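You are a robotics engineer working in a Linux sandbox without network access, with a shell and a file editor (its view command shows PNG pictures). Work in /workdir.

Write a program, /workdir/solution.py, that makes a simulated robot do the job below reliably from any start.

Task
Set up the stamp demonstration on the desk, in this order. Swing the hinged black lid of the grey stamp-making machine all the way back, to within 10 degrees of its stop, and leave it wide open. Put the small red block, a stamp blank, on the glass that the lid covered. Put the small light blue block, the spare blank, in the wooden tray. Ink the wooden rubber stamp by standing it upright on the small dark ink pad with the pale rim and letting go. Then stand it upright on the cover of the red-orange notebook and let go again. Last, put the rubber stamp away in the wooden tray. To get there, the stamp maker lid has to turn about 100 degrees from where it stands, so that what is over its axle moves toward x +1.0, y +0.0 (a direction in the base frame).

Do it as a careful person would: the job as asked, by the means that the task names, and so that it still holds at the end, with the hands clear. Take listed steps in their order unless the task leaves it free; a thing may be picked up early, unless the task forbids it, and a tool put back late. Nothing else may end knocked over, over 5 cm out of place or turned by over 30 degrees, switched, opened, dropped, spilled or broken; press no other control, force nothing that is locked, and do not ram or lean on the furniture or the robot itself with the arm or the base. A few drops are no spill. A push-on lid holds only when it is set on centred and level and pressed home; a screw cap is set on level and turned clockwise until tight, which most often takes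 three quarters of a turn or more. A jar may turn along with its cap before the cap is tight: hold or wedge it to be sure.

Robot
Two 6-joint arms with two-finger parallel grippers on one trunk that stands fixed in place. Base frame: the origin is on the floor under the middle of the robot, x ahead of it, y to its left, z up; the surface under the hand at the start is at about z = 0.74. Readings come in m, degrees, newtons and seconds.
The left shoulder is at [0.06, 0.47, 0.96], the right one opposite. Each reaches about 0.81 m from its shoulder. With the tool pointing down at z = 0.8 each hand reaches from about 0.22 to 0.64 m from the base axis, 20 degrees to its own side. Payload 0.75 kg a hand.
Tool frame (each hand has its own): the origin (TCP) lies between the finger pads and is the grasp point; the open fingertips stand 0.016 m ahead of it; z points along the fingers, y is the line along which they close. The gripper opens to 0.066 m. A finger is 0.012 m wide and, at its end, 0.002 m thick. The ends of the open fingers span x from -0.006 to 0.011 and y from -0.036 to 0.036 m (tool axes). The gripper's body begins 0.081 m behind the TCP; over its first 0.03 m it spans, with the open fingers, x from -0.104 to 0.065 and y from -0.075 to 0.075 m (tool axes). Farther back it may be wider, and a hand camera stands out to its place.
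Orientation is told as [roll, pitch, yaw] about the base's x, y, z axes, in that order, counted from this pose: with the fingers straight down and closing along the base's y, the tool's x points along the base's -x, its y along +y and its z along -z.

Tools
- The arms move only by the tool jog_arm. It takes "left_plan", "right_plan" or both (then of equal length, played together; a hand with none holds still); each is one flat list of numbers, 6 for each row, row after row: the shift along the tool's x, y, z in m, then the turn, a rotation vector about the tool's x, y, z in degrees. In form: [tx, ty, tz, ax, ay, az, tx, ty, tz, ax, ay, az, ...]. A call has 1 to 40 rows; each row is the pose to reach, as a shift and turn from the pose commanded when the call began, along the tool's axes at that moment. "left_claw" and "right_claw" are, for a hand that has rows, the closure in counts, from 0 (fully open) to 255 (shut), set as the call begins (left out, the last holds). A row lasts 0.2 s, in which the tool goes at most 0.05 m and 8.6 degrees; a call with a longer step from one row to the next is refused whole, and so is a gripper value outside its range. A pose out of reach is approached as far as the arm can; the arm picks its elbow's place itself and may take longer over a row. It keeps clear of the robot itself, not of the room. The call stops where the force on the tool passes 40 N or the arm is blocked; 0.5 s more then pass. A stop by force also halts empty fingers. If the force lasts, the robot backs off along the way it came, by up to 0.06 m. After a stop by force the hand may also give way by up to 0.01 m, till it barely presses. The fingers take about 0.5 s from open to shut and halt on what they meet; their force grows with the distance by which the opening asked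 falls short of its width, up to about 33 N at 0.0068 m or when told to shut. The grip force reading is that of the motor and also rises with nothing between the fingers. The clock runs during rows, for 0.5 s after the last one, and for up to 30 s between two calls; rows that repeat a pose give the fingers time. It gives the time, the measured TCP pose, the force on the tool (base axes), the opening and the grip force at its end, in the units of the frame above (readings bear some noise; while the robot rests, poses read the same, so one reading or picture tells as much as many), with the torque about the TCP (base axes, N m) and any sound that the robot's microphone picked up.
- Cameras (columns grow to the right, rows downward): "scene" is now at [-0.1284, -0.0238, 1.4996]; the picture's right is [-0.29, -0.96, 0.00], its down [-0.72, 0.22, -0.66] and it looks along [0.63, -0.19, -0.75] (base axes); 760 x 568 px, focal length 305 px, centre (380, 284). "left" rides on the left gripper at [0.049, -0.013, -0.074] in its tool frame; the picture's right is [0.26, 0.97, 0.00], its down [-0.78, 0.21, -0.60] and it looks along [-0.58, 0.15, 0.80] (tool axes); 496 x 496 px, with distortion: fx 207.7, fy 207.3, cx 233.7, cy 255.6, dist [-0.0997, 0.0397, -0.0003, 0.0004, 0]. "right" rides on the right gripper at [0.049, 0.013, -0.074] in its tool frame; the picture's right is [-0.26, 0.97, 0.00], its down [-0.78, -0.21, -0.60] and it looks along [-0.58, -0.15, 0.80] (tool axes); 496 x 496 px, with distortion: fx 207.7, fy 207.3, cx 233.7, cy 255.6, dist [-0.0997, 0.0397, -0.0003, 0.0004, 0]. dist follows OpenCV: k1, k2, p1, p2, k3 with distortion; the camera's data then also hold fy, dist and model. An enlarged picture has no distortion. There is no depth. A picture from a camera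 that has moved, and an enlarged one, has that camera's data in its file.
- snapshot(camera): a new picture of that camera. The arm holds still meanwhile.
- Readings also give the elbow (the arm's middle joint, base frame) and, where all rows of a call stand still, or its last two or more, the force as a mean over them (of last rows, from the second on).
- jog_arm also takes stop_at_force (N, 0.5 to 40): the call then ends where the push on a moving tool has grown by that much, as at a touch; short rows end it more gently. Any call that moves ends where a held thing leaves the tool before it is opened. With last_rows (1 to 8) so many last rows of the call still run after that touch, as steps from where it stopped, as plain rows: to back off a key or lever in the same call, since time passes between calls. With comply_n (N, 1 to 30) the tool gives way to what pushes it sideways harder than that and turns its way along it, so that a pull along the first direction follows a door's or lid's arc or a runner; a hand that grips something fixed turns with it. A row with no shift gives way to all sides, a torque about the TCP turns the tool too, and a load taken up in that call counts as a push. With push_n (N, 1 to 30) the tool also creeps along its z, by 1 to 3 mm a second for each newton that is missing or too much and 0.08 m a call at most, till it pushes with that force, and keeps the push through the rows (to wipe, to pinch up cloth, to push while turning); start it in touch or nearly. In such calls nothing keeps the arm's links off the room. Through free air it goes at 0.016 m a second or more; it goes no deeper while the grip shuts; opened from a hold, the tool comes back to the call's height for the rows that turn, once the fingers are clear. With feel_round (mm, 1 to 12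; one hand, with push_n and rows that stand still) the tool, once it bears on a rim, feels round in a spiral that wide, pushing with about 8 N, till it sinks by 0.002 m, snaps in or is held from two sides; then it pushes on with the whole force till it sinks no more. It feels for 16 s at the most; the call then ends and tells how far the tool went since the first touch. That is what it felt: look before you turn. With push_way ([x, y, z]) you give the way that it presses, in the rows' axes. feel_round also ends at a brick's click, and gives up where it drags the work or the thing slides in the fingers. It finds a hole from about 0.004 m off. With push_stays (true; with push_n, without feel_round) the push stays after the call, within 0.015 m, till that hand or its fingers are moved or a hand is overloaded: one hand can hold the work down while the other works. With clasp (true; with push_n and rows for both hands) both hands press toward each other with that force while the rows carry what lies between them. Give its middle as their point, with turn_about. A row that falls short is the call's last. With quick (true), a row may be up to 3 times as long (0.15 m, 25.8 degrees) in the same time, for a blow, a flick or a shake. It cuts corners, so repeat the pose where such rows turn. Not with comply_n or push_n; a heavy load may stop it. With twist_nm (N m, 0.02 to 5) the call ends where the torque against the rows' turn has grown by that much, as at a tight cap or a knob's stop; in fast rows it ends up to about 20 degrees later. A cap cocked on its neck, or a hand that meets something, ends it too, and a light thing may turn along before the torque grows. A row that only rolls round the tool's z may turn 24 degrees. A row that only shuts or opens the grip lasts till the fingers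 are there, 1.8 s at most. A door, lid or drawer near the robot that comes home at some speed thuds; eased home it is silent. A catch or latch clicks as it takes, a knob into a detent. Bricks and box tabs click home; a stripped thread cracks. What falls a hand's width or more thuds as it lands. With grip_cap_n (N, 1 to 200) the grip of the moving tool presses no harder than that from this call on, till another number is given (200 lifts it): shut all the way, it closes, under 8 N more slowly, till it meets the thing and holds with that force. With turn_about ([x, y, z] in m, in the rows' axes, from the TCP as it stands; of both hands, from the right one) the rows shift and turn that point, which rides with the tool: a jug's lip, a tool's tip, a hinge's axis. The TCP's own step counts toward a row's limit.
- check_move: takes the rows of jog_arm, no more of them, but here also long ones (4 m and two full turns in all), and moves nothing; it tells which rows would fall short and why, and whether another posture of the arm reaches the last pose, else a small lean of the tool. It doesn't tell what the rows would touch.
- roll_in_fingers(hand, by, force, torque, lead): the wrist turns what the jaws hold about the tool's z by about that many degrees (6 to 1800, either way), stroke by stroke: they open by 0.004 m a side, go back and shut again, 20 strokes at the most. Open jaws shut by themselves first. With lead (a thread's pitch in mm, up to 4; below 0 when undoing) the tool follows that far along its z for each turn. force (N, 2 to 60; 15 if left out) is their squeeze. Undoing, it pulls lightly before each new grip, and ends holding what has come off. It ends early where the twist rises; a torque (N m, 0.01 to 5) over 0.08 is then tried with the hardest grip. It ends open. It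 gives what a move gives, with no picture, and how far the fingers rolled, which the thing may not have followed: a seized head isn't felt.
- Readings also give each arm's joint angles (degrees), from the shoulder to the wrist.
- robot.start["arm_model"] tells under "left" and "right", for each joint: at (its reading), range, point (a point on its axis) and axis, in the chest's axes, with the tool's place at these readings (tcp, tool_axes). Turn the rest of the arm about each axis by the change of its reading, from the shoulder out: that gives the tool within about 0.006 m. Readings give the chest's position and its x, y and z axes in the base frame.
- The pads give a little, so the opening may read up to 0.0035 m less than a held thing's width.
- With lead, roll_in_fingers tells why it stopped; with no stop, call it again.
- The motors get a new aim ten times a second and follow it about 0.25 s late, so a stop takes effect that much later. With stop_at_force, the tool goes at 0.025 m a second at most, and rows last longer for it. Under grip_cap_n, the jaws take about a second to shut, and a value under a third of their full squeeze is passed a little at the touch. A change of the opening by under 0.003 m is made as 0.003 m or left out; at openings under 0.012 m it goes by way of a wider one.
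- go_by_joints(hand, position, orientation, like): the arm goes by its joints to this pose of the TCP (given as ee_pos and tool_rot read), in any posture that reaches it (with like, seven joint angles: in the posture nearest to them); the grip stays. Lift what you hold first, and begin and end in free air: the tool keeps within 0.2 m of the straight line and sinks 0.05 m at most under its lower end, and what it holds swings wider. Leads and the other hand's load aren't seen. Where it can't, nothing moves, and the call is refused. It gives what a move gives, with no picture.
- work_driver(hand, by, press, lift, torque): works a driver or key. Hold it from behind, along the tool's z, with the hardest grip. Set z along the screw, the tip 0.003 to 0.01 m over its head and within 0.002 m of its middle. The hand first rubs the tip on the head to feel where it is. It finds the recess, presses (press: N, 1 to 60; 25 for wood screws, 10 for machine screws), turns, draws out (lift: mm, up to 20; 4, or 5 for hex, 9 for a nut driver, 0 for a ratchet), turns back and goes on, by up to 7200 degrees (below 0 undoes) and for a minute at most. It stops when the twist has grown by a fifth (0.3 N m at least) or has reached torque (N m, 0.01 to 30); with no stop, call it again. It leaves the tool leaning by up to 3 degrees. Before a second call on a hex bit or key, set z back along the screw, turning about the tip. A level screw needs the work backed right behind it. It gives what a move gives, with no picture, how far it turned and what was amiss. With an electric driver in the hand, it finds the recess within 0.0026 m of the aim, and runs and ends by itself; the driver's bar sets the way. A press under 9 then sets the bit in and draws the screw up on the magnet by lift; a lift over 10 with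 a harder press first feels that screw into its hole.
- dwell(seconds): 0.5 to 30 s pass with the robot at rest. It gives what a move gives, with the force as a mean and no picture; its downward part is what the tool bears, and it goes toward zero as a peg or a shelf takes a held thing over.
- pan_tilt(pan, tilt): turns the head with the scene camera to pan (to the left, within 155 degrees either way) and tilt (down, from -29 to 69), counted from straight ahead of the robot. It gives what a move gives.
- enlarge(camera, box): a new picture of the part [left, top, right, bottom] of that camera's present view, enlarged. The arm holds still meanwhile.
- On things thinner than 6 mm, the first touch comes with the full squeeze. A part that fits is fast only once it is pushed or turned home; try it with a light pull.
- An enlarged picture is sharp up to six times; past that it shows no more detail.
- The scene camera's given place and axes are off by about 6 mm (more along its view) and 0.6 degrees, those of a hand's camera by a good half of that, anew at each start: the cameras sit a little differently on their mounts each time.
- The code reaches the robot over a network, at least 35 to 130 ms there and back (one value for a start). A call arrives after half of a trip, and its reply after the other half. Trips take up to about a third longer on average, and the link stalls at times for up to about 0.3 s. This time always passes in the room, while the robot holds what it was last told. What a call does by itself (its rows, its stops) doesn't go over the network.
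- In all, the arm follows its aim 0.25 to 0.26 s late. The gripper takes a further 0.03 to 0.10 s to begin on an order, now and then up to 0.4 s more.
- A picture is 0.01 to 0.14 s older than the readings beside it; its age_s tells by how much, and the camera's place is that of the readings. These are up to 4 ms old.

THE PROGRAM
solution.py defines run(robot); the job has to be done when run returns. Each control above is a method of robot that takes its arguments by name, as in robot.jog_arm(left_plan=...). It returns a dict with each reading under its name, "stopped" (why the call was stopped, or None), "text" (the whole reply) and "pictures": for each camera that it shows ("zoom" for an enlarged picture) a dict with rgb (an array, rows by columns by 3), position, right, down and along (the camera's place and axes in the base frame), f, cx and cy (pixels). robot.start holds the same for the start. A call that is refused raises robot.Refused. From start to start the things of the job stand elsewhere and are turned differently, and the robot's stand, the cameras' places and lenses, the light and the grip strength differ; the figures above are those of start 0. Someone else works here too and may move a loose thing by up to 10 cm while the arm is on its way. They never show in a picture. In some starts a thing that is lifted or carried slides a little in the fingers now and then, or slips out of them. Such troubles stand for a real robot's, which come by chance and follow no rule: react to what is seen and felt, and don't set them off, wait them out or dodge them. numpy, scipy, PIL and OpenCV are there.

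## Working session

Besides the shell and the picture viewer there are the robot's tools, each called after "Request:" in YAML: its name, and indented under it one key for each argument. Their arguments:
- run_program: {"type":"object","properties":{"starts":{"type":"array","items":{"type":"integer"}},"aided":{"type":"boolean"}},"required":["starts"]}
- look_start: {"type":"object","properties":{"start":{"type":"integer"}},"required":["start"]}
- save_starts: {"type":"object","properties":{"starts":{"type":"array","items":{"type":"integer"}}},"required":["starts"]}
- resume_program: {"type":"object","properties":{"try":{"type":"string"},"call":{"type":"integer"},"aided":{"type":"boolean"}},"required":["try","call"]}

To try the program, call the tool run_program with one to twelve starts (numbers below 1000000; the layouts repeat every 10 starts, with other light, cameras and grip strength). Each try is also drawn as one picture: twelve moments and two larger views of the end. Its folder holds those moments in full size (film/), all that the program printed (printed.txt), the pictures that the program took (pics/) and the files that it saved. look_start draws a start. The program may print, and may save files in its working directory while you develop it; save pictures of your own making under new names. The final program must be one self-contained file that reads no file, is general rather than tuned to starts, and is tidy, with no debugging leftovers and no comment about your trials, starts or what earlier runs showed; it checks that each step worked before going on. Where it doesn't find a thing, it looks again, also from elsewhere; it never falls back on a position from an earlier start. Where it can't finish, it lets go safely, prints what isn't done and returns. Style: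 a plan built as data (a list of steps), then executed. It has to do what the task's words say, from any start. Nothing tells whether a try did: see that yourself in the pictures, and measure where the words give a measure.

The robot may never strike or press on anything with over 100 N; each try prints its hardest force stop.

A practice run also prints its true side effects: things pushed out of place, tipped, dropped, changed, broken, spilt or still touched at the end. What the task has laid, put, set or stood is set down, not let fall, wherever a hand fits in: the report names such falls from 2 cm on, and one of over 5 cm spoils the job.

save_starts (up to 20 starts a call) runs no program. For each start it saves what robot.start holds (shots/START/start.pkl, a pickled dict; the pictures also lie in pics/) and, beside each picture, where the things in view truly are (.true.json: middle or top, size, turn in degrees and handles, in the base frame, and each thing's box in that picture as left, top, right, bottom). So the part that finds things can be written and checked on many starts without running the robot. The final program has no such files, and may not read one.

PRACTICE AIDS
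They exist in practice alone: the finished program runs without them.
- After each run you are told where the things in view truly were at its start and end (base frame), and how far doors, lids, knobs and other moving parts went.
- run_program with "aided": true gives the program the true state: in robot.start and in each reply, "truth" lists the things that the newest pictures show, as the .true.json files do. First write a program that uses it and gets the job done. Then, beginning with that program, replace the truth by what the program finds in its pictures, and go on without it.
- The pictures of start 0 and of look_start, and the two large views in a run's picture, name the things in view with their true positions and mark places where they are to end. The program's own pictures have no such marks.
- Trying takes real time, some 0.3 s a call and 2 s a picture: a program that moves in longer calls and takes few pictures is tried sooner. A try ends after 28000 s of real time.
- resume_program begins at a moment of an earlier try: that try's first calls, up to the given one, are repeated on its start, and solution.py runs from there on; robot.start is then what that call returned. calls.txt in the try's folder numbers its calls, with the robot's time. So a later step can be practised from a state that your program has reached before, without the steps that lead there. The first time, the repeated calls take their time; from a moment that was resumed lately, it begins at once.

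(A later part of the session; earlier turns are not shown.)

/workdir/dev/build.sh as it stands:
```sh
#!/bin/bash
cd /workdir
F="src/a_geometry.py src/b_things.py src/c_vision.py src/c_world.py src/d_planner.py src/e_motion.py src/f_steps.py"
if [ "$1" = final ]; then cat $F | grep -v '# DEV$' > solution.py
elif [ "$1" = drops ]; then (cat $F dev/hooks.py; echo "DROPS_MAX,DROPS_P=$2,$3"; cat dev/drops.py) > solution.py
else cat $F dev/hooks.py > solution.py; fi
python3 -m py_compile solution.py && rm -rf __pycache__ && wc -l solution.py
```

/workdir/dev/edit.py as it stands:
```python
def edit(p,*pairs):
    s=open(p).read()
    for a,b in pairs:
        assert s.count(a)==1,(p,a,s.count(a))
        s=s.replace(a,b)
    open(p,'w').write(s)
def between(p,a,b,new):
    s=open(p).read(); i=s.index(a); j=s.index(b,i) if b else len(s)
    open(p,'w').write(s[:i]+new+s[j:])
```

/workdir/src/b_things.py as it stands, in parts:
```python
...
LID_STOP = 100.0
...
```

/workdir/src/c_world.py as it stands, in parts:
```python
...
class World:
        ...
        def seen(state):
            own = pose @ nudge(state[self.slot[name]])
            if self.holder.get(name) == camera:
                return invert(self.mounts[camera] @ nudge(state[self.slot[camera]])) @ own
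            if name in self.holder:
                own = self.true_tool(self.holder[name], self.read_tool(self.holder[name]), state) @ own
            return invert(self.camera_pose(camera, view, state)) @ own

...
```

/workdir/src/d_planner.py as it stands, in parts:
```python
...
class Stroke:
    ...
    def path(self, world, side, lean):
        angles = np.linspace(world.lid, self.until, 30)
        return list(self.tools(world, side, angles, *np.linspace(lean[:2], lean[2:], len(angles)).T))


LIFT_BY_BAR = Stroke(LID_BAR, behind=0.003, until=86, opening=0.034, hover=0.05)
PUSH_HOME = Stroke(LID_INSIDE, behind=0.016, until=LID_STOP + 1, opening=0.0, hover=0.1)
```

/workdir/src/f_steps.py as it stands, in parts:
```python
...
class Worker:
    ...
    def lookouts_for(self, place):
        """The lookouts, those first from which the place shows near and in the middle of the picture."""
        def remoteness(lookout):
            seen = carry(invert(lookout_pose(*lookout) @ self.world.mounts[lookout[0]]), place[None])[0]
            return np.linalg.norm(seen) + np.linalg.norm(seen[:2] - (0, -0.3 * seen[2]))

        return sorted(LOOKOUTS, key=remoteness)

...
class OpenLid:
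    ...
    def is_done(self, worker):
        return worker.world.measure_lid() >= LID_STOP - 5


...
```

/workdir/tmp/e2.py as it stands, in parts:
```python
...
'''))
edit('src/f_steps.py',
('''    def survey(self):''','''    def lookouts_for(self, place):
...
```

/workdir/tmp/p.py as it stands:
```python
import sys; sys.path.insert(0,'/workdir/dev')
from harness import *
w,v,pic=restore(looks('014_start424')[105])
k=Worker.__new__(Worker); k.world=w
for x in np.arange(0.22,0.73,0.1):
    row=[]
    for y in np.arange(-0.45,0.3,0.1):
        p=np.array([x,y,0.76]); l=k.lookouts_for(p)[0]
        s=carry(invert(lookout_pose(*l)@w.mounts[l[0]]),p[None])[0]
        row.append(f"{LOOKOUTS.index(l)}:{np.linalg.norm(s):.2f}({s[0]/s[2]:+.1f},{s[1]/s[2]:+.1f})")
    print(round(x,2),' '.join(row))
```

```bash
cd /workdir; python3 - <<'EOF'
import sys; sys.path.insert(0,'dev')
from edit import *
edit('src/f_steps.py',("np.linalg.norm(seen) + np.linalg.norm(seen[:2] - (0, -0.3 * seen[2]))","np.linalg.norm(seen) + 0.2 * np.linalg.norm(seen[:2] / max(seen[2], 0.01) - (0, -0.55))"),
("shows near and in the middle of the picture","shows near and just above the fingers"))
EOF
python3 tmp/p.py; grep -A14 -m2 "stroke" runs/014_start425/log.txt | grep -v ": true" | cut -c1-220; grep -h "lid scores" runs/01[34]*/log.txt | sed 's/.*best//' | paste -sd' ' | cut -c1-1500
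```

```text
0.22 3:0.32(-0.9,-0.8) 3:0.27(-0.4,-0.8) 3:0.27(+0.1,-0.7) 8:0.27(-0.3,-0.7) 8:0.27(+0.1,-0.6) 7:0.26(-0.1,-0.6) 6:0.27(-0.2,-0.6) 6:0.27(+0.2,-0.7)
0.32 3:0.33(-0.7,-0.3) 3:0.29(-0.3,-0.3) 3:0.28(+0.1,-0.3) 1:0.28(-0.2,-0.6) 1:0.28(+0.2,-0.5) 0:0.28(-0.3,-0.5) 0:0.27(+0.1,-0.8) 6:0.29(+0.2,-0.2)
0.42 2:0.31(-0.5,-0.6) 2:0.29(-0.1,-0.6) 2:0.30(+0.3,-0.6) 1:0.31(-0.2,-0.2) 1:0.31(+0.1,-0.1) 0:0.30(-0.0,-0.2) 0:0.29(+0.3,-0.4) 0:0.32(+0.7,-0.7)
0.52 2:0.33(-0.4,-0.3) 2:0.31(-0.1,-0.2) 2:0.32(+0.2,-0.2) 1:0.37(-0.2,+0.1) 1:0.37(+0.1,+0.1) 5:0.31(-0.5,-0.6) 5:0.27(-0.1,-0.8) 5:0.26(+0.4,-0.9)
0.62 4:0.26(-0.5,-0.9) 4:0.25(+0.1,-1.0) 4:0.28(+0.6,-1.0) 2:0.41(+0.4,+0.1) 5:0.41(-0.6,-0.3) 5:0.35(-0.3,-0.3) 5:0.31(-0.0,-0.4) 5:0.30(+0.4,-0.4)
0.72 4:0.30(-0.3,-0.4) 4:0.30(+0.1,-0.5) 4:0.32(+0.4,-0.5) 4:0.37(+0.8,-0.6) 5:0.46(-0.4,-0.1) 5:0.41(-0.2,-0.1) 5:0.38(+0.1,-0.1) 5:0.37(+0.4,-0.2)
   stroke right [24, 0, 16, 10]
      r t=31.5 n=2 p=[ 0.439 -0.331  0.971] lag=[-0.   1.2 -8. ] 1.2 gap=0.0338 q=[20. 11. 93.  1. 76. -1.] 
      r t=36.5 n=22 p=[ 0.435 -0.074  0.887] lag=[3.6 1.7 5.4] 0.6 gap=0.0338 q=[ 64.  35.  98. -88.  55.  36.] 
  [8] right () 1.7s stam:0.81/0.5/2 ink *:-
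      r t=38.6 n=3 p=[ 0.457 -0.079  0.879] lag=[ 0.  -1.3  1.3] 0.4 gap=0.0338 q=[ 61.  36.  96. -90.  53.  36.] 
      r t=39.6 n=2 p=[ 0.458 -0.077  0.881] lag=[ 1.3 -2.5  1. ] 0.4 gap=0.0338 q=[ 61.  37.  96. -90.  53.  36.] 
  [9] right () 1.4s stam:0.81/0.4/1 ink *:-
      r t=41.8 n=4 p=[ 0.478 -0.075  0.871] lag=[-1.4 -1.1  1.9] 0.4 gap=0.0338 q=[ 59.  39.  93. -91.  51.  36.] 
      r t=44.0 n=2 p=[ 0.479 -0.074  0.872] lag=[0.  0.1 2.8] 0.3 gap=0.0097 q=[ 59.  39.  93. -92.  51.  36.] 
      r t=51.5 n=32 p=[ 0.624 -0.075  1.062] lag=[-2.1  0.2  1.9] 0.1 gap=0.0072 q=[ 44.  36.  64. -75.  33.  -5.] 
      r t=52.7 n=2 p=[ 0.626 -0.076  1.059] lag=[-0.7 -1.1 -1.2] 0.6 gap=0.0223 q=[ 43.  36.  64. -74.  33.  -5.] 
      r t=55.3 n=10 p=[ 0.55  -0.089  1.078] lag=[  3.1   3.1 -17.3] 1.7 gap=0.0223 q=[ 49.  22.  83. -82.  36.   5.] 
      r t=62.5 n=33 p=[ 0.32 -0.47  1.1 ] lag=[ 3.7  0.  -3.4] 0.6 gap=0.0223 q=[ -1. -19. 102.   1.  97.  -1.] 
  [10] scene () 1.3s tray:1.00/0.6/0 stam:0.89/0.8/1 red :0.97/1.0/0 blue:0.56/1.0/1 ink *:-
--
   stroke right [8, 0, 16, 10]
      r t=65.0 n=2 p=[ 0.319 -0.47   1.099] lag=[ 3.3  0.3 -4. ] 0.7 gap=0.0 q=[ -0. -19. 102.   1.  97.  -0.] 
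      r t=72.6 n=35 p=[ 0.527 -0.073  0.994] lag=[1.1 1.5 6.5] 0.7 gap=0.0 q=[  56.   34.   86. -101.   56.   31.] 
  [11] right () 0.6s stam:0.96/0.2/1 ink *:-
      r t=75.5 n=8 p=[ 0.601 -0.077  0.98 ] lag=[-1.4  0.1 -0.6] 0.3 gap=0.0 q=[  49.   44.   71. -100.   49.   25.] 
      r t=76.9 n=4 p=[ 0.602 -0.075  0.983] lag=[  0.6   0.9 -25.4] 2.3 gap=0.0 q=[  49.   43.   71. -101.   49.   26.] 
  [12] right () 1.4s ink *:-
      r t=79.5 n=6 p=[ 0.625 -0.075  0.986] lag=[-1.4  0.5 -0.3] 0.4 gap=0.0 q=[ 47.  46.  65. -99.  47.  21.] 
      r t=83.0 n=15 p=[ 0.653 -0.076  0.98 ] lag=[ -3.1   3.  -24.5] 2.3 gap=0.0 q=[ 42.  45.  62. -88.  30.  10.] 
      r t=86.0 n=12 p=[ 0.541 -0.096  1.011] lag=[  2.3   1.8 -16.5] 1.7 gap=0.0 q=[ 49.  25.  92. -99.  37.  26.] 
      r t=93.3 n=33 p=[ 0.32  -0.471  1.1  ] lag=[ 3.8 -1.  -2.7] 0.8 gap=0.0 q=[ -1. -19. 102.   1.  97.  -1.] 
  [13] scene () 0.8s tray:1.00/0.6/0 stam:0.91/0.8/1 red :0.97/1.0/0 blue:0.52/1.0/0 ink *:-
lid scores [0.1  0.08 0.09 0.12 0.25 0.25 0.24 0.28 0.44 0.42 0.5 ] [0.33 0.33 0.33 0.34 0.35 0.4  0.42 0.45 0.47 0.45 0.49 0.54 0.71 0.67 0.51 0.51 0.5  0.5  0.48 0.47 0.44 0.42] best 96.0 0.706198352810726 96.6
 82.0 0.6983192251077784 82.4  99.0 0.6750794045033426 99.6  99.0 0.6662769325361488 99.6  82.0 0.7902593208190973 82.2  99.0 0.7059822123934291 99.1  99.0 0.6992464641757908 99.1  82.0 0.7310239109660333 82.1  99.0 0.6871308588883575 99.3  99.0 0.6868877321396348 99.3  83.0 0.7683469918861648 83.1  97.0 0.709329590014032 97.8  97.0 0.7059825286438057 97.8  83.0 0.6998776182975348 83.5  99.0 0.6687692946330315 99.8  99.0 0.6634942677781859 99.8  83.0 0.7212518834203488 82.9  98.0 0.6792986768265631 98.6  98.0 0.6892124333800558 98.6  82.0 0.6773232587879443 82.1  99.0 0.6605163659774417 99.3  98.0 0.6769168844610226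 99.3  83.0 0.7020968722214291 83.5  99.0 0.6689569894240168 99.7  99.0 0.6705426777626999 99.7  80.0 0.6946662854154533 80.0  100.0 0.6661092682495852 100.0  100.0 0.6644814100130515 100.0  84.0 0.752210540023272 83.6  100.0 0.7022631940730593 100.0  100.0 0.6924846036914208 100.0  83.0 0.6775612883430309 82.8  100.0 0.6602547061501433 99.8  99.0 0.6696609348161501 99.8  83.0 0.7427305307797883 83.5  98.0 0.7047252639743481 98.3  98.0 0.7029044372642851 98.3  81.0 0.7179599479555935 81.0  100.0 0.6836132659271297 100.0  100.0 0.6791818173208014 100.0  83.0 0.7629903905732215 82.8  98.0 0.6834251464705271 98.9  98.0 0.6821497748495732 98.9  81.0 0.724759376780561 81.5  99.0 0.6912837339187999 100.0  99.0 0.6806964599648236 100.0  83.0 0.7230136300696711 82.9  96.0 0.706198352810726 96.6  96.0 0.7151558394101789 96.6  81.0 0.7033046646506381 81.5  99.0 0.67399680389
```

```bash
cd /workdir; python3 - <<'EOF'
import sys; sys.path.insert(0,'dev')
from edit import *
edit('src/d_planner.py',("until=LID_STOP + 1,","until=LID_STOP,"))
edit('src/f_steps.py',(">= LID_STOP - 5",">= LID_STOP - 6"))
EOF
dev/build.sh drops 2 '{"red blank":0.1,"blue blank":0.1,"rubber stamp":0.5}'
```

```text
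1936 solution.py
```

Request:
run_program:
  starts: [430,431,432,433,434,435,436,437,438,439]
  aided: true

```text
start 430: the program ran to its end; ended at 432 s after 302 calls; force stops 1, the hardest at 47 N; side effects: none; picture: runs/018_start430/film.png
truly, at the start (base frame, m): stamp maker lid middle [0.571, -0.13, 0.872], turned to -0.0 degrees (shut 0.0, open 100.0); self-inking stamp blank middle [0.465, -0.306, 0.759], turned 7.0 degrees; self-inking stamp blank middle [0.641, -0.313, 0.759], turned 49.0 degrees; finished work tray middle [0.531, 0.137, 0.752], turned -152.0 degrees; rubber stamp middle [0.375, -0.398, 0.777], turned -167.0 degrees; ink pad middle [0.31, -0.011, 0.747], turned 114.0 degrees; pocket notebook middle [0.276, -0.224, 0.744], turned -179.0 degrees; flash key of the stamp maker middle [0.48, -0.218, 0.835], slid to -0.0 (shut 0.0, open 0.004); order clipboard middle [0.39, 0.39, 0.744], turned -90.0 degrees
truly, at the end (base frame, m): stamp maker lid middle [0.656, -0.13, 0.983], turned to 96.9 degrees (shut 0.0, open 100.0); self-inking stamp blank middle [0.579, -0.128, 0.851], turned -1.0 degrees; stamp maker glass top [0.58, -0.13, 0.832], turned -90.0 degrees; self-inking stamp blank middle [0.495, 0.119, 0.764], turned 119.0 degrees; finished work tray middle [0.532, 0.136, 0.752], turned -152.0 degrees; rubber stamp middle [0.567, 0.153, 0.782], turned -152.0 degrees; ink pad middle [0.309, -0.011, 0.747], turned 115.0 degrees; pocket notebook middle [0.276, -0.224, 0.744], turned -179.0 degrees; order clipboard middle [0.39, 0.39, 0.744], turned -90.0 degrees; flash key of the stamp maker middle [0.48, -0.218, 0.835], slid to -0.0 (shut 0.0, open 0.004); invitation sample album middle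 [0.402, 0.765, 0.762], turned -98.0 degrees
truly, parts that move: stamp maker lid turns from 0 (shut) to 100 (open) degrees: -0 at the start, -0 to 96.9 on the way, 96.9 at the end; flash key of the stamp maker slides from 0 (shut) to 4 (open) mm: -0 at the start, -0 to -0 on the way, -0 at the end; stamp maker power switch turns from -25 (shut) to 25 (open) degrees: -25 at the start, -25 to -25 on the way, -25 at the end
looks 138 real 998s
red bl h-0/1 t3 blue b h0/0 t2 blue b h1/1 t2 rubber h-21/39 t113 rubber h4/3 t0 rubber h1/1 t1 rubber h1/-1 t2
put the blue blank in the tray: the blue blank has been moved
DROP rubber stamp [ 0.31 -0.05  0.82]
put the rubber stamp on the ink pad: the rubber stamp slipped out of the fingers
DROP rubber stamp [ 0.29 -0.17  0.8 ]
put the rubber stamp on the ink pad: the rubber stamp slipped out of the fingers

start 431: the program ran to its end; ended at 351 s after 252 calls; force stops 0; side effects: none; picture: runs/018_start431/film.png
truly, at the start (base frame, m): stamp maker lid middle [0.521, -0.08, 0.872], turned to -0.0 degrees (shut 0.0, open 100.0); self-inking stamp blank middle [0.387, -0.251, 0.759], turned 168.0 degrees; self-inking stamp blank middle [0.562, -0.242, 0.759], turned -77.0 degrees; finished work tray middle [0.537, 0.138, 0.752], turned 175.0 degrees; rubber stamp middle [0.304, -0.282, 0.777], turned -23.0 degrees; ink pad middle [0.235, 0.229, 0.747], turned -15.0 degrees; pocket notebook middle [0.301, -0.114, 0.744], turned -31.0 degrees; flash key of the stamp maker middle [0.43, -0.168, 0.835], slid to -0.0 (shut 0.0, open 0.004); order clipboard middle [0.34, 0.44, 0.744], turned -90.0 degrees
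truly, at the end (base frame, m): stamp maker lid middle [0.608, -0.08, 0.983], turned to 98.2 degrees (shut 0.0, open 100.0); self-inking stamp blank middle [0.529, -0.078, 0.851], turned 0.0 degrees; stamp maker glass top [0.53, -0.08, 0.832], turned -90.0 degrees; self-inking stamp blank middle [0.498, 0.139, 0.764], turned -95.0 degrees; finished work tray middle [0.538, 0.138, 0.752], turned 175.0 degrees; rubber stamp middle [0.576, 0.133, 0.782], turned 5.0 degrees; ink pad middle [0.236, 0.229, 0.747], turned -15.0 degrees; pocket notebook middle [0.301, -0.115, 0.744], turned -31.0 degrees; order clipboard middle [0.34, 0.44, 0.744], turned -90.0 degrees; flash key of the stamp maker middle [0.43, -0.168, 0.835], slid to -0.0 (shut 0.0, open 0.004)
truly, parts that move: stamp maker lid turns from 0 (shut) to 100 (open) degrees: -0 at the start, -0 to 98.2 on the way, 98.2 at the end; flash key of the stamp maker slides from 0 (shut) to 4 (open) mm: -0 at the start, -0 to -0 on the way, -0 at the end; stamp maker power switch turns from -25 (shut) to 25 (open) degrees: -25 at the start, -25 to -25 on the way, -25 at the end
looks 118 real 833s
red bl h-0/-1 t0 blue b h0/1 t0 blue b h-0/0 t2 rubber h0/-1 t0 rubber h1/2 t0 rubber h1/3 t0 rubber h0/-0 t2

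start 432: the program ran to its end; ended at 435 s after 276 calls; force stops 0; side effects: none; picture: runs/018_start432/film.png
truly, at the start (base frame, m): stamp maker lid middle [0.571, -0.08, 0.872], turned to -0.0 degrees (shut 0.0, open 100.0); self-inking stamp blank middle [0.597, -0.251, 0.759], turned 104.0 degrees; self-inking stamp blank middle [0.702, -0.328, 0.759], turned -106.0 degrees; finished work tray middle [0.521, 0.149, 0.752], turned 34.0 degrees; rubber stamp middle [0.42, -0.266, 0.777], turned 179.0 degrees; ink pad middle [0.352, 0.031, 0.747], turned -73.0 degrees; pocket notebook middle [0.265, -0.134, 0.744], turned 44.0 degrees; flash key of the stamp maker middle [0.48, -0.168, 0.835], slid to -0.0 (shut 0.0, open 0.004); order clipboard middle [0.39, 0.44, 0.744], turned -90.0 degrees
truly, at the end (base frame, m): stamp maker lid middle [0.656, -0.08, 0.983], turned to 96.5 degrees (shut 0.0, open 100.0); self-inking stamp blank middle [0.581, -0.082, 0.851], turned -1.0 degrees; stamp maker glass top [0.58, -0.08, 0.832], turned -90.0 degrees; self-inking stamp blank middle [0.489, 0.126, 0.764], turned -56.0 degrees; finished work tray middle [0.522, 0.148, 0.752], turned 34.0 degrees; rubber stamp middle [0.546, 0.168, 0.782], turned -156.0 degrees; ink pad middle [0.352, 0.032, 0.747], turned -73.0 degrees; pocket notebook middle [0.265, -0.133, 0.744], turned 43.0 degrees; order clipboard middle [0.39, 0.44, 0.744], turned -90.0 degrees; flash key of the stamp maker middle [0.48, -0.168, 0.835], slid to -0.0 (shut 0.0, open 0.004)
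truly, parts that move: stamp maker lid turns from 0 (shut) to 100 (open) degrees: -0 at the start, -0 to 96.6 on the way, 96.5 at the end; flash key of the stamp maker slides from 0 (shut) to 4 (open) mm: -0 at the start, -0 to -0 on the way, -0 at the end; stamp maker power switch turns from -25 (shut) to 25 (open) degrees: -25 at the start, -25 to -25 on the way, -25 at the end
looks 125 real 1010s
red bl h-0/0 t3 blue b h0/2 t0 blue b h-0/0 t2 rubber h3/2 t2 rubber h0/2 t1 rubber h-0/-1 t0
DROP rubber stamp [ 0.39 -0.24  0.82]
put the rubber stamp on the ink pad: the rubber stamp slipped out of the fingers
DROP rubber stamp [ 0.35 -0.29  0.88]
put the rubber stamp on the ink pad: the rubber stamp slipped out of the fingers

start 433: the program ran to its end; ended at 671 s after 362 calls; force stops 0; side effects: none; picture: runs/018_start433/film.png
truly, at the start (base frame, m): stamp maker lid middle [0.521, -0.08, 0.872], turned to -0.0 degrees (shut 0.0, open 100.0); self-inking stamp blank middle [0.46, -0.319, 0.759], turned 108.0 degrees; self-inking stamp blank middle [0.617, -0.315, 0.759], turned 7.0 degrees; finished work tray middle [0.56, 0.21, 0.752], turned 93.0 degrees; rubber stamp middle [0.387, -0.354, 0.777], turned -127.0 degrees; ink pad middle [0.219, 0.068, 0.747], turned 103.0 degrees; pocket notebook middle [0.227, -0.146, 0.744], turned -19.0 degrees; flash key of the stamp maker middle [0.43, -0.168, 0.835], slid to -0.0 (shut 0.0, open 0.004); order clipboard middle [0.34, 0.44, 0.744], turned -90.0 degrees
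truly, at the end (base frame, m): stamp maker lid middle [0.609, -0.08, 0.983], turned to 98.5 degrees (shut 0.0, open 100.0); self-inking stamp blank middle [0.532, -0.079, 0.851], turned 180.0 degrees; stamp maker glass top [0.53, -0.08, 0.832], turned -90.0 degrees; self-inking stamp blank middle [0.56, 0.248, 0.764], turned -177.0 degrees; finished work tray middle [0.561, 0.21, 0.752], turned 93.0 degrees; rubber stamp middle [0.234, -0.106, 0.785], turned 151.0 degrees; ink pad middle [0.219, 0.067, 0.747], turned 103.0 degrees; pocket notebook middle [0.227, -0.146, 0.744], turned -19.0 degrees; flash key of the stamp maker middle [0.43, -0.168, 0.835], slid to -0.0 (shut 0.0, open 0.004); order clipboard middle [0.34, 0.44, 0.744], turned -90.0 degrees
truly, parts that move: stamp maker lid turns from 0 (shut) to 100 (open) degrees: -0 at the start, -0 to 98.5 on the way, 98.5 at the end; flash key of the stamp maker slides from 0 (shut) to 4 (open) mm: -0 at the start, -0 to -0 on the way, -0 at the end; stamp maker power switch turns from -25 (shut) to 25 (open) degrees: -25 at the start, -25 to -25 on the way, -25 at the end
looks 168 real 1485s
red bl h-0/1 t1 blue b h0/1 t1 blue b h0/0 t3 rubber h7/4 t0 rubber h3/1 t1
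ubber stamp on the notebook: the rubber stamp has not come down on its place
put the rubber stamp in the tray: the hand met something on its way to the rubber stamp
put the rubber stamp in the tray: the hand met something on its way to the rubber stamp
put the rubber stamp in the tray: the hand met something on its way to the rubber stamp
put the rubber stamp in the tray: the hand met something on its way to the rubber stamp
put the rubber stamp in the tray: the hand met something on its way to the rubber stamp
put the rubber stamp in the tray: the hand met something on its way to the rubber stamp
put the rubber stamp in the tray: the hand met something on its way to the rubber stamp
put the rubber stamp in the tray: the hand met something on its way to the rubber stamp
put the rubber stamp in the tray: the hand met something on its way to the rubber stamp
put the rubber stamp in the tray: the hand met something on its way to the rubber stamp
not done: put the rubber stamp in the tray

start 434: the program ran to its end; ended at 413 s after 281 calls; force stops 0; side effects: none; picture: runs/018_start434/film.png
truly, at the start (base frame, m): stamp maker lid middle [0.571, -0.13, 0.872], turned to -0.0 degrees (shut 0.0, open 100.0); self-inking stamp blank middle [0.518, -0.432, 0.759], turned 162.0 degrees; self-inking stamp blank middle [0.651, -0.359, 0.759], turned 82.0 degrees; finished work tray middle [0.567, 0.144, 0.752], turned 7.0 degrees; rubber stamp middle [0.423, -0.454, 0.777], turned -162.0 degrees; ink pad middle [0.343, -0.048, 0.747], turned -136.0 degrees; pocket notebook middle [0.287, -0.187, 0.744], turned 115.0 degrees; flash key of the stamp maker middle [0.48, -0.218, 0.835], slid to -0.0 (shut 0.0, open 0.004); order clipboard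 middle [0.39, 0.39, 0.744], turned -90.0 degrees
truly, at the end (base frame, m): stamp maker lid middle [0.658, -0.13, 0.983], turned to 97.8 degrees (shut 0.0, open 100.0); self-inking stamp blank middle [0.583, -0.125, 0.851], turned 0.0 degrees; stamp maker glass top [0.58, -0.13, 0.832], turned -90.0 degrees; self-inking stamp blank middle [0.531, 0.139, 0.764], turned 98.0 degrees; finished work tray middle [0.568, 0.144, 0.752], turned 7.0 degrees; rubber stamp middle [0.609, 0.148, 0.782], turned 17.0 degrees; ink pad middle [0.344, -0.047, 0.747], turned -136.0 degrees; pocket notebook middle [0.287, -0.187, 0.744], turned 115.0 degrees; order clipboard middle [0.39, 0.39, 0.744], turned -90.0 degrees; flash key of the stamp maker middle [0.48, -0.218, 0.835], slid to -0.0 (shut 0.0, open 0.004); invitation sample album middle [0.402, 0.765, 0.762], turned -98.0 degrees
truly, parts that move: stamp maker lid turns from 0 (shut) to 100 (open) degrees: -0 at the start, -0 to 97.8 on the way, 97.8 at the end; flash key of the stamp maker slides from 0 (shut) to 4 (open) mm: -0 at the start, -0 to -0 on the way, -0 at the end; stamp maker power switch turns from -25 (shut) to 25 (open) degrees: -25 at the start, -25 to -25 on the way, -25 at the end
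looks 125 real 979s
red bl h-0/-1 t2 blue b h0/-1 t1 blue b h-0/-1 t2 rubber h4/2 t0 rubber h3/0 t0 rubber h-1/0 t3
put the blue blank in the tray: the blue blank has been moved
DROP rubber stamp [ 0.43 -0.4   0.81]
put the rubber stamp on the ink pad: the rubber stamp slipped out of the fingers
DROP rubber stamp [ 0.42 -0.38  0.85]
put the rubber stamp on the ink pad: the rubber stamp slipped out of the fingers

start 435: the program ran to its end; ended at 1246 s after 566 calls; force stops 0; side effects: stamp tipped; stamp was dropped, not set down; picture: runs/018_start435/film.png
truly, at the start (base frame, m): stamp maker lid middle [0.571, -0.08, 0.872], turned to -0.0 degrees (shut 0.0, open 100.0); self-inking stamp blank middle [0.631, -0.289, 0.759], turned 171.0 degrees; self-inking stamp blank middle [0.673, -0.372, 0.759], turned -134.0 degrees; finished work tray middle [0.515, 0.129, 0.752], turned -163.0 degrees; rubber stamp middle [0.426, -0.341, 0.777], turned -152.0 degrees; ink pad middle [0.229, 0.086, 0.747], turned 102.0 degrees; pocket notebook middle [0.337, -0.094, 0.744], turned 132.0 degrees; flash key of the stamp maker middle [0.48, -0.168, 0.835], slid to -0.0 (shut 0.0, open 0.004); order clipboard middle [0.39, 0.44, 0.744], turned -90.0 degrees
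truly, at the end (base frame, m): stamp maker lid middle [0.659, -0.08, 0.983], turned to 98.3 degrees (shut 0.0, open 100.0); self-inking stamp blank middle [0.58, -0.081, 0.851], turned 180.0 degrees; stamp maker glass top [0.58, -0.08, 0.832], turned -90.0 degrees; self-inking stamp blank middle [0.477, 0.116, 0.764], turned -73.0 degrees; finished work tray middle [0.516, 0.128, 0.752], turned -162.0 degrees; rubber stamp middle [0.615, 0.179, 0.771], turned 102.0 degrees; ink pad middle [0.229, 0.086, 0.747], turned 102.0 degrees; pocket notebook middle [0.337, -0.094, 0.744], turned 132.0 degrees; order clipboard middle [0.39, 0.44, 0.744], turned -90.0 degrees; flash key of the stamp maker middle [0.48, -0.168, 0.835], slid to -0.0 (shut 0.0, open 0.004)
truly, parts that move: stamp maker lid turns from 0 (shut) to 100 (open) degrees: -0 at the start, -0 to 98.3 on the way, 98.3 at the end; flash key of the stamp maker slides from 0 (shut) to 4 (open) mm: -0 at the start, -0 to -0 on the way, -0 at the end; stamp maker power switch turns from -25 (shut) to 25 (open) degrees: -25 at the start, -25 to -25 on the way, -25 at the end
looks 284 real 2510s
red bl h-0/-3 t0 blue b h0/1 t1 blue b h-0/-0 t1 rubber h-0/1 t5 rubber h1/2 t1
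DROP rubber stamp [ 0.44 -0.23  0.88]
put the rubber stamp on the ink pad: the rubber stamp slipped out of the fingers
DROP rubber stamp [0.52 0.13 0.9 ]
put the rubber stamp in the tray: the rubber stamp slipped out of the fingers
put the rubber stamp in the tray: the rubber stamp is not to be seen
put the rubber stamp in the tray: the rubber stamp is not to be seen
put the rubber stamp in the tray: no arm can take the rubber stamp there
put the rubber stamp in the tray: the rubber stamp is not to be seen
put the rubber stamp in the tray: the rubber stamp is not to be seen
put the rubber stamp in the tray: the rubber stamp is not to be seen
put the rubber stamp in the tray: the rubber stamp is not to be seen
put the rubber stamp in the tray: the rubber stamp is not to be seen
put the rubber stamp in the tray: the rubber stamp is not to be seen
not done: put the rubber stamp in the tray

start 436: the program ran to its end; ended at 575 s after 346 calls; force stops 0; side effects: stamp tipped; stamp is still touched; stamp was dropped, not set down; picture: runs/018_start436/film.png
truly, at the start (base frame, m): stamp maker lid middle [0.571, -0.13, 0.872], turned to -0.0 degrees (shut 0.0, open 100.0); self-inking stamp blank middle [0.45, -0.461, 0.759], turned 47.0 degrees; self-inking stamp blank middle [0.638, -0.461, 0.759], turned -45.0 degrees; finished work tray middle [0.532, 0.189, 0.752], turned 4.0 degrees; rubber stamp middle [0.426, -0.327, 0.777], turned -118.0 degrees; ink pad middle [0.383, -0.051, 0.747], turned 153.0 degrees; pocket notebook middle [0.274, -0.268, 0.744], turned -68.0 degrees; flash key of the stamp maker middle [0.48, -0.218, 0.835], slid to -0.0 (shut 0.0, open 0.004); order clipboard middle [0.39, 0.39, 0.744], turned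 -90.0 degrees
truly, at the end (base frame, m): stamp maker lid middle [0.657, -0.13, 0.983], turned to 97.5 degrees (shut 0.0, open 100.0); self-inking stamp blank middle [0.58, -0.128, 0.851], turned 180.0 degrees; stamp maker glass top [0.58, -0.13, 0.832], turned -90.0 degrees; self-inking stamp blank middle [0.491, 0.187, 0.764], turned -85.0 degrees; finished work tray middle [0.532, 0.189, 0.752], turned 4.0 degrees; rubber stamp middle [0.212, -0.389, 0.772], turned -157.0 degrees; ink pad middle [0.383, -0.051, 0.747], turned 153.0 degrees; pocket notebook middle [0.274, -0.268, 0.744], turned -68.0 degrees; order clipboard middle [0.39, 0.39, 0.744], turned -90.0 degrees; flash key of the stamp maker middle [0.48, -0.218, 0.835], slid to -0.0 (shut 0.0, open 0.004); invitation sample album middle [0.402, 0.765, 0.762], turned -98.0 degrees
truly, parts that move: stamp maker lid turns from 0 (shut) to 100 (open) degrees: -0 at the start, -0 to 97.5 on the way, 97.5 at the end; flash key of the stamp maker slides from 0 (shut) to 4 (open) mm: -0 at the start, -0 to -0 on the way, -0 at the end; stamp maker power switch turns from -25 (shut) to 25 (open) degrees: -25 at the start, -25 to -25 on the way, -25 at the end
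looks 169 real 1421s
red bl h-0/-0 t3 blue b h0/0 t0 blue b h-1/-1 t2 rubber h2/1 t1 rubber h-4/18 t94
DROP rubber stamp [ 0.32 -0.18  0.83]
put the rubber stamp on the notebook: the rubber stamp slipped out of the fingers
DROP rubber stamp [ 0.27 -0.36  0.8 ]
put the rubber stamp on the notebook: the rubber stamp slipped out of the fingers
put the rubber stamp on the notebook: the rubber stamp is not to be seen
put the rubber stamp on the notebook: the rubber stamp is not to be seen
put the rubber stamp on the notebook: no arm can take the rubber stamp there
put the rubber stamp on the notebook: no arm can take the rubber stamp there
put the rubber stamp on the notebook: no arm can take the rubber stamp there
put the rubber stamp on the notebook: no arm can take the rubber stamp there
put the rubber stamp on the notebook: no arm can take the rubber stamp there
not done: put the rubber stamp on the notebook
not done: put the rubber stamp in the tray

start 437: the program ran to its end; ended at 359 s after 234 calls; force stops 0; side effects: none; picture: runs/018_start437/film.png
truly, at the start (base frame, m): stamp maker lid middle [0.571, -0.13, 0.872], turned to -0.0 degrees (shut 0.0, open 100.0); self-inking stamp blank middle [0.477, -0.441, 0.759], turned 43.0 degrees; self-inking stamp blank middle [0.487, -0.297, 0.759], turned 51.0 degrees; finished work tray middle [0.504, 0.116, 0.752], turned -19.0 degrees; rubber stamp middle [0.36, -0.369, 0.777], turned -6.0 degrees; ink pad middle [0.25, 0.142, 0.747], turned -87.0 degrees; pocket notebook middle [0.283, -0.21, 0.744], turned -90.0 degrees; flash key of the stamp maker middle [0.48, -0.218, 0.835], slid to -0.0 (shut 0.0, open 0.004); order clipboard middle [0.39, 0.39, 0.744], turned -90.0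 degrees
truly, at the end (base frame, m): stamp maker lid middle [0.66, -0.13, 0.983], turned to 99.3 degrees (shut 0.0, open 100.0); self-inking stamp blank middle [0.582, -0.131, 0.851], turned 180.0 degrees; stamp maker glass top [0.58, -0.13, 0.832], turned -90.0 degrees; self-inking stamp blank middle [0.467, 0.129, 0.764], turned 72.0 degrees; finished work tray middle [0.505, 0.115, 0.752], turned -19.0 degrees; rubber stamp middle [0.544, 0.099, 0.782], turned -9.0 degrees; ink pad middle [0.249, 0.144, 0.747], turned -88.0 degrees; pocket notebook middle [0.283, -0.21, 0.744], turned -90.0 degrees; order clipboard middle [0.39, 0.39, 0.744], turned -90.0 degrees; flash key of the stamp maker middle [0.48, -0.218, 0.835], slid to -0.0 (shut 0.0, open 0.004); invitation sample album middle [0.402, 0.765, 0.762], turned -98.0 degrees
truly, parts that move: stamp maker lid turns from 0 (shut) to 100 (open) degrees: -0 at the start, -0 to 99.3 on the way, 99.3 at the end; flash key of the stamp maker slides from 0 (shut) to 4 (open) mm: -0 at the start, -0 to -0 on the way, -0 at the end; stamp maker power switch turns from -25 (shut) to 25 (open) degrees: -25 at the start, -25 to -25 on the way, -25 at the end
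looks 109 real 881s
red bl h-0/-1 t2 blue b h0/-4 t1 blue b h-0/-0 t1 rubber h4/3 t2 rubber h1/1 t1 rubber h-1/2 t4
put the rubber stamp on the notebook: the hand met something on its way to the rubber stamp

start 438: the program ran to its end; ended at 451 s after 284 calls; force stops 0; side effects: none; picture: runs/018_start438/film.png
truly, at the start (base frame, m): stamp maker lid middle [0.571, -0.13, 0.872], turned to -0.0 degrees (shut 0.0, open 100.0); self-inking stamp blank middle [0.483, -0.287, 0.759], turned -41.0 degrees; self-inking stamp blank middle [0.622, -0.457, 0.759], turned 152.0 degrees; finished work tray middle [0.521, 0.121, 0.752], turned 176.0 degrees; rubber stamp middle [0.379, -0.344, 0.777], turned -115.0 degrees; ink pad middle [0.283, 0.08, 0.747], turned 150.0 degrees; pocket notebook middle [0.338, -0.175, 0.744], turned -84.0 degrees; flash key of the stamp maker middle [0.48, -0.218, 0.835], slid to -0.0 (shut 0.0, open 0.004); order clipboard middle [0.39, 0.39, 0.744], turned -90.0 degrees
truly, at the end (base frame, m): stamp maker lid middle [0.661, -0.13, 0.983], turned to 99.7 degrees (shut 0.0, open 100.0); self-inking stamp blank middle [0.584, -0.13, 0.849], turned -180.0 degrees; stamp maker glass top [0.58, -0.13, 0.832], turned -90.0 degrees; self-inking stamp blank middle [0.483, 0.125, 0.764], turned -94.0 degrees; finished work tray middle [0.522, 0.12, 0.752], turned 176.0 degrees; rubber stamp middle [0.563, 0.116, 0.782], turned 6.0 degrees; ink pad middle [0.283, 0.08, 0.747], turned 150.0 degrees; pocket notebook middle [0.338, -0.174, 0.744], turned -84.0 degrees; order clipboard middle [0.39, 0.39, 0.744], turned -90.0 degrees; flash key of the stamp maker middle [0.48, -0.218, 0.835], slid to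 -0.0 (shut 0.0, open 0.004); invitation sample album middle [0.402, 0.765, 0.762], turned -98.0 degrees
truly, parts that move: stamp maker lid turns from 0 (shut) to 100 (open) degrees: -0 at the start, -0 to 99.7 on the way, 99.7 at the end; flash key of the stamp maker slides from 0 (shut) to 4 (open) mm: -0 at the start, -0 to -0 on the way, -0 at the end; stamp maker power switch turns from -25 (shut) to 25 (open) degrees: -25 at the start, -25 to -25 on the way, -25 at the end
looks 128 real 1063s
red bl h-0/15 t90 blue b h0/1 t1 blue b h-1/-0 t2 rubber h1/-1 t0 rubber h1/2 t0 rubber h-0/-0 t0
DROP red blank [ 0.5  -0.18  0.92]
put the red blank on the glass: the red blank slipped out of the fingers
put the red blank on the glass: the red blank has been moved
DROP red blank [ 0.51 -0.18  0.93]
put the red blank on the glass: the red blank slipped out of the fingers

start 439: the program ran to its end; ended at 442 s after 274 calls; force stops 0; side effects: none; picture: runs/018_start439/film.png
truly, at the start (base frame, m): stamp maker lid middle [0.521, -0.08, 0.872], turned to -0.0 degrees (shut 0.0, open 100.0); self-inking stamp blank middle [0.481, -0.236, 0.759], turned -134.0 degrees; self-inking stamp blank middle [0.712, -0.305, 0.759], turned 70.0 degrees; finished work tray middle [0.513, 0.16, 0.752], turned 96.0 degrees; rubber stamp middle [0.399, -0.277, 0.777], turned -41.0 degrees; ink pad middle [0.322, 0.165, 0.747], turned 70.0 degrees; pocket notebook middle [0.285, -0.113, 0.744], turned -175.0 degrees; flash key of the stamp maker middle [0.43, -0.168, 0.835], slid to -0.0 (shut 0.0, open 0.004); order clipboard middle [0.34, 0.44, 0.744], turned -90.0 degrees; stamp maker power switch middle [0.54, 0.012, 0.85], turned to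 -25.0 degrees (shut -25.0, open 25.0)
truly, at the end (base frame, m): stamp maker lid middle [0.606, -0.08, 0.983], turned to 96.8 degrees (shut 0.0, open 100.0); self-inking stamp blank middle [0.529, -0.078, 0.851], turned -179.0 degrees; stamp maker glass top [0.53, -0.08, 0.832], turned -90.0 degrees; self-inking stamp blank middle [0.51, 0.199, 0.764], turned -172.0 degrees; finished work tray middle [0.517, 0.16, 0.752], turned 97.0 degrees; rubber stamp middle [0.523, 0.119, 0.782], turned 87.0 degrees; ink pad middle [0.322, 0.168, 0.747], turned 70.0 degrees; pocket notebook middle [0.283, -0.111, 0.744], turned -174.0 degrees; order clipboard middle [0.34, 0.44, 0.744], turned -90.0 degrees; flash key of the stamp maker middle [0.43, -0.168, 0.835], slid to -0.0 (shut 0.0, open 0.004); stamp offer sign middle [0.76, 0.402, 1.05], turned -78.0 degrees
truly, parts that move: stamp maker lid turns from 0 (shut) to 100 (open) degrees: -0 at the start, -0 to 96.8 on the way, 96.8 at the end; flash key of the stamp maker slides from 0 (shut) to 4 (open) mm: -0 at the start, -0 to -0 on the way, -0 at the end; stamp maker power switch turns from -25 (shut) to 25 (open) degrees: -25 at the start, -25 to -25 on the way, -25 at the end
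looks 125 real 1053s
red bl h-0/-1 t1 blue b h0/3 t0 blue b h-0/-2 t3 rubber h2/4 t2 rubber h1/1 t0 rubber h-0/1 t3
DROP rubber stamp [0.34 0.1  0.81]
put the rubber stamp on the notebook: the rubber stamp slipped out of the fingers
DROP rubber stamp [0.22 0.02 0.82]
put the rubber stamp on the notebook: the rubber stamp slipped out of the fingers
```

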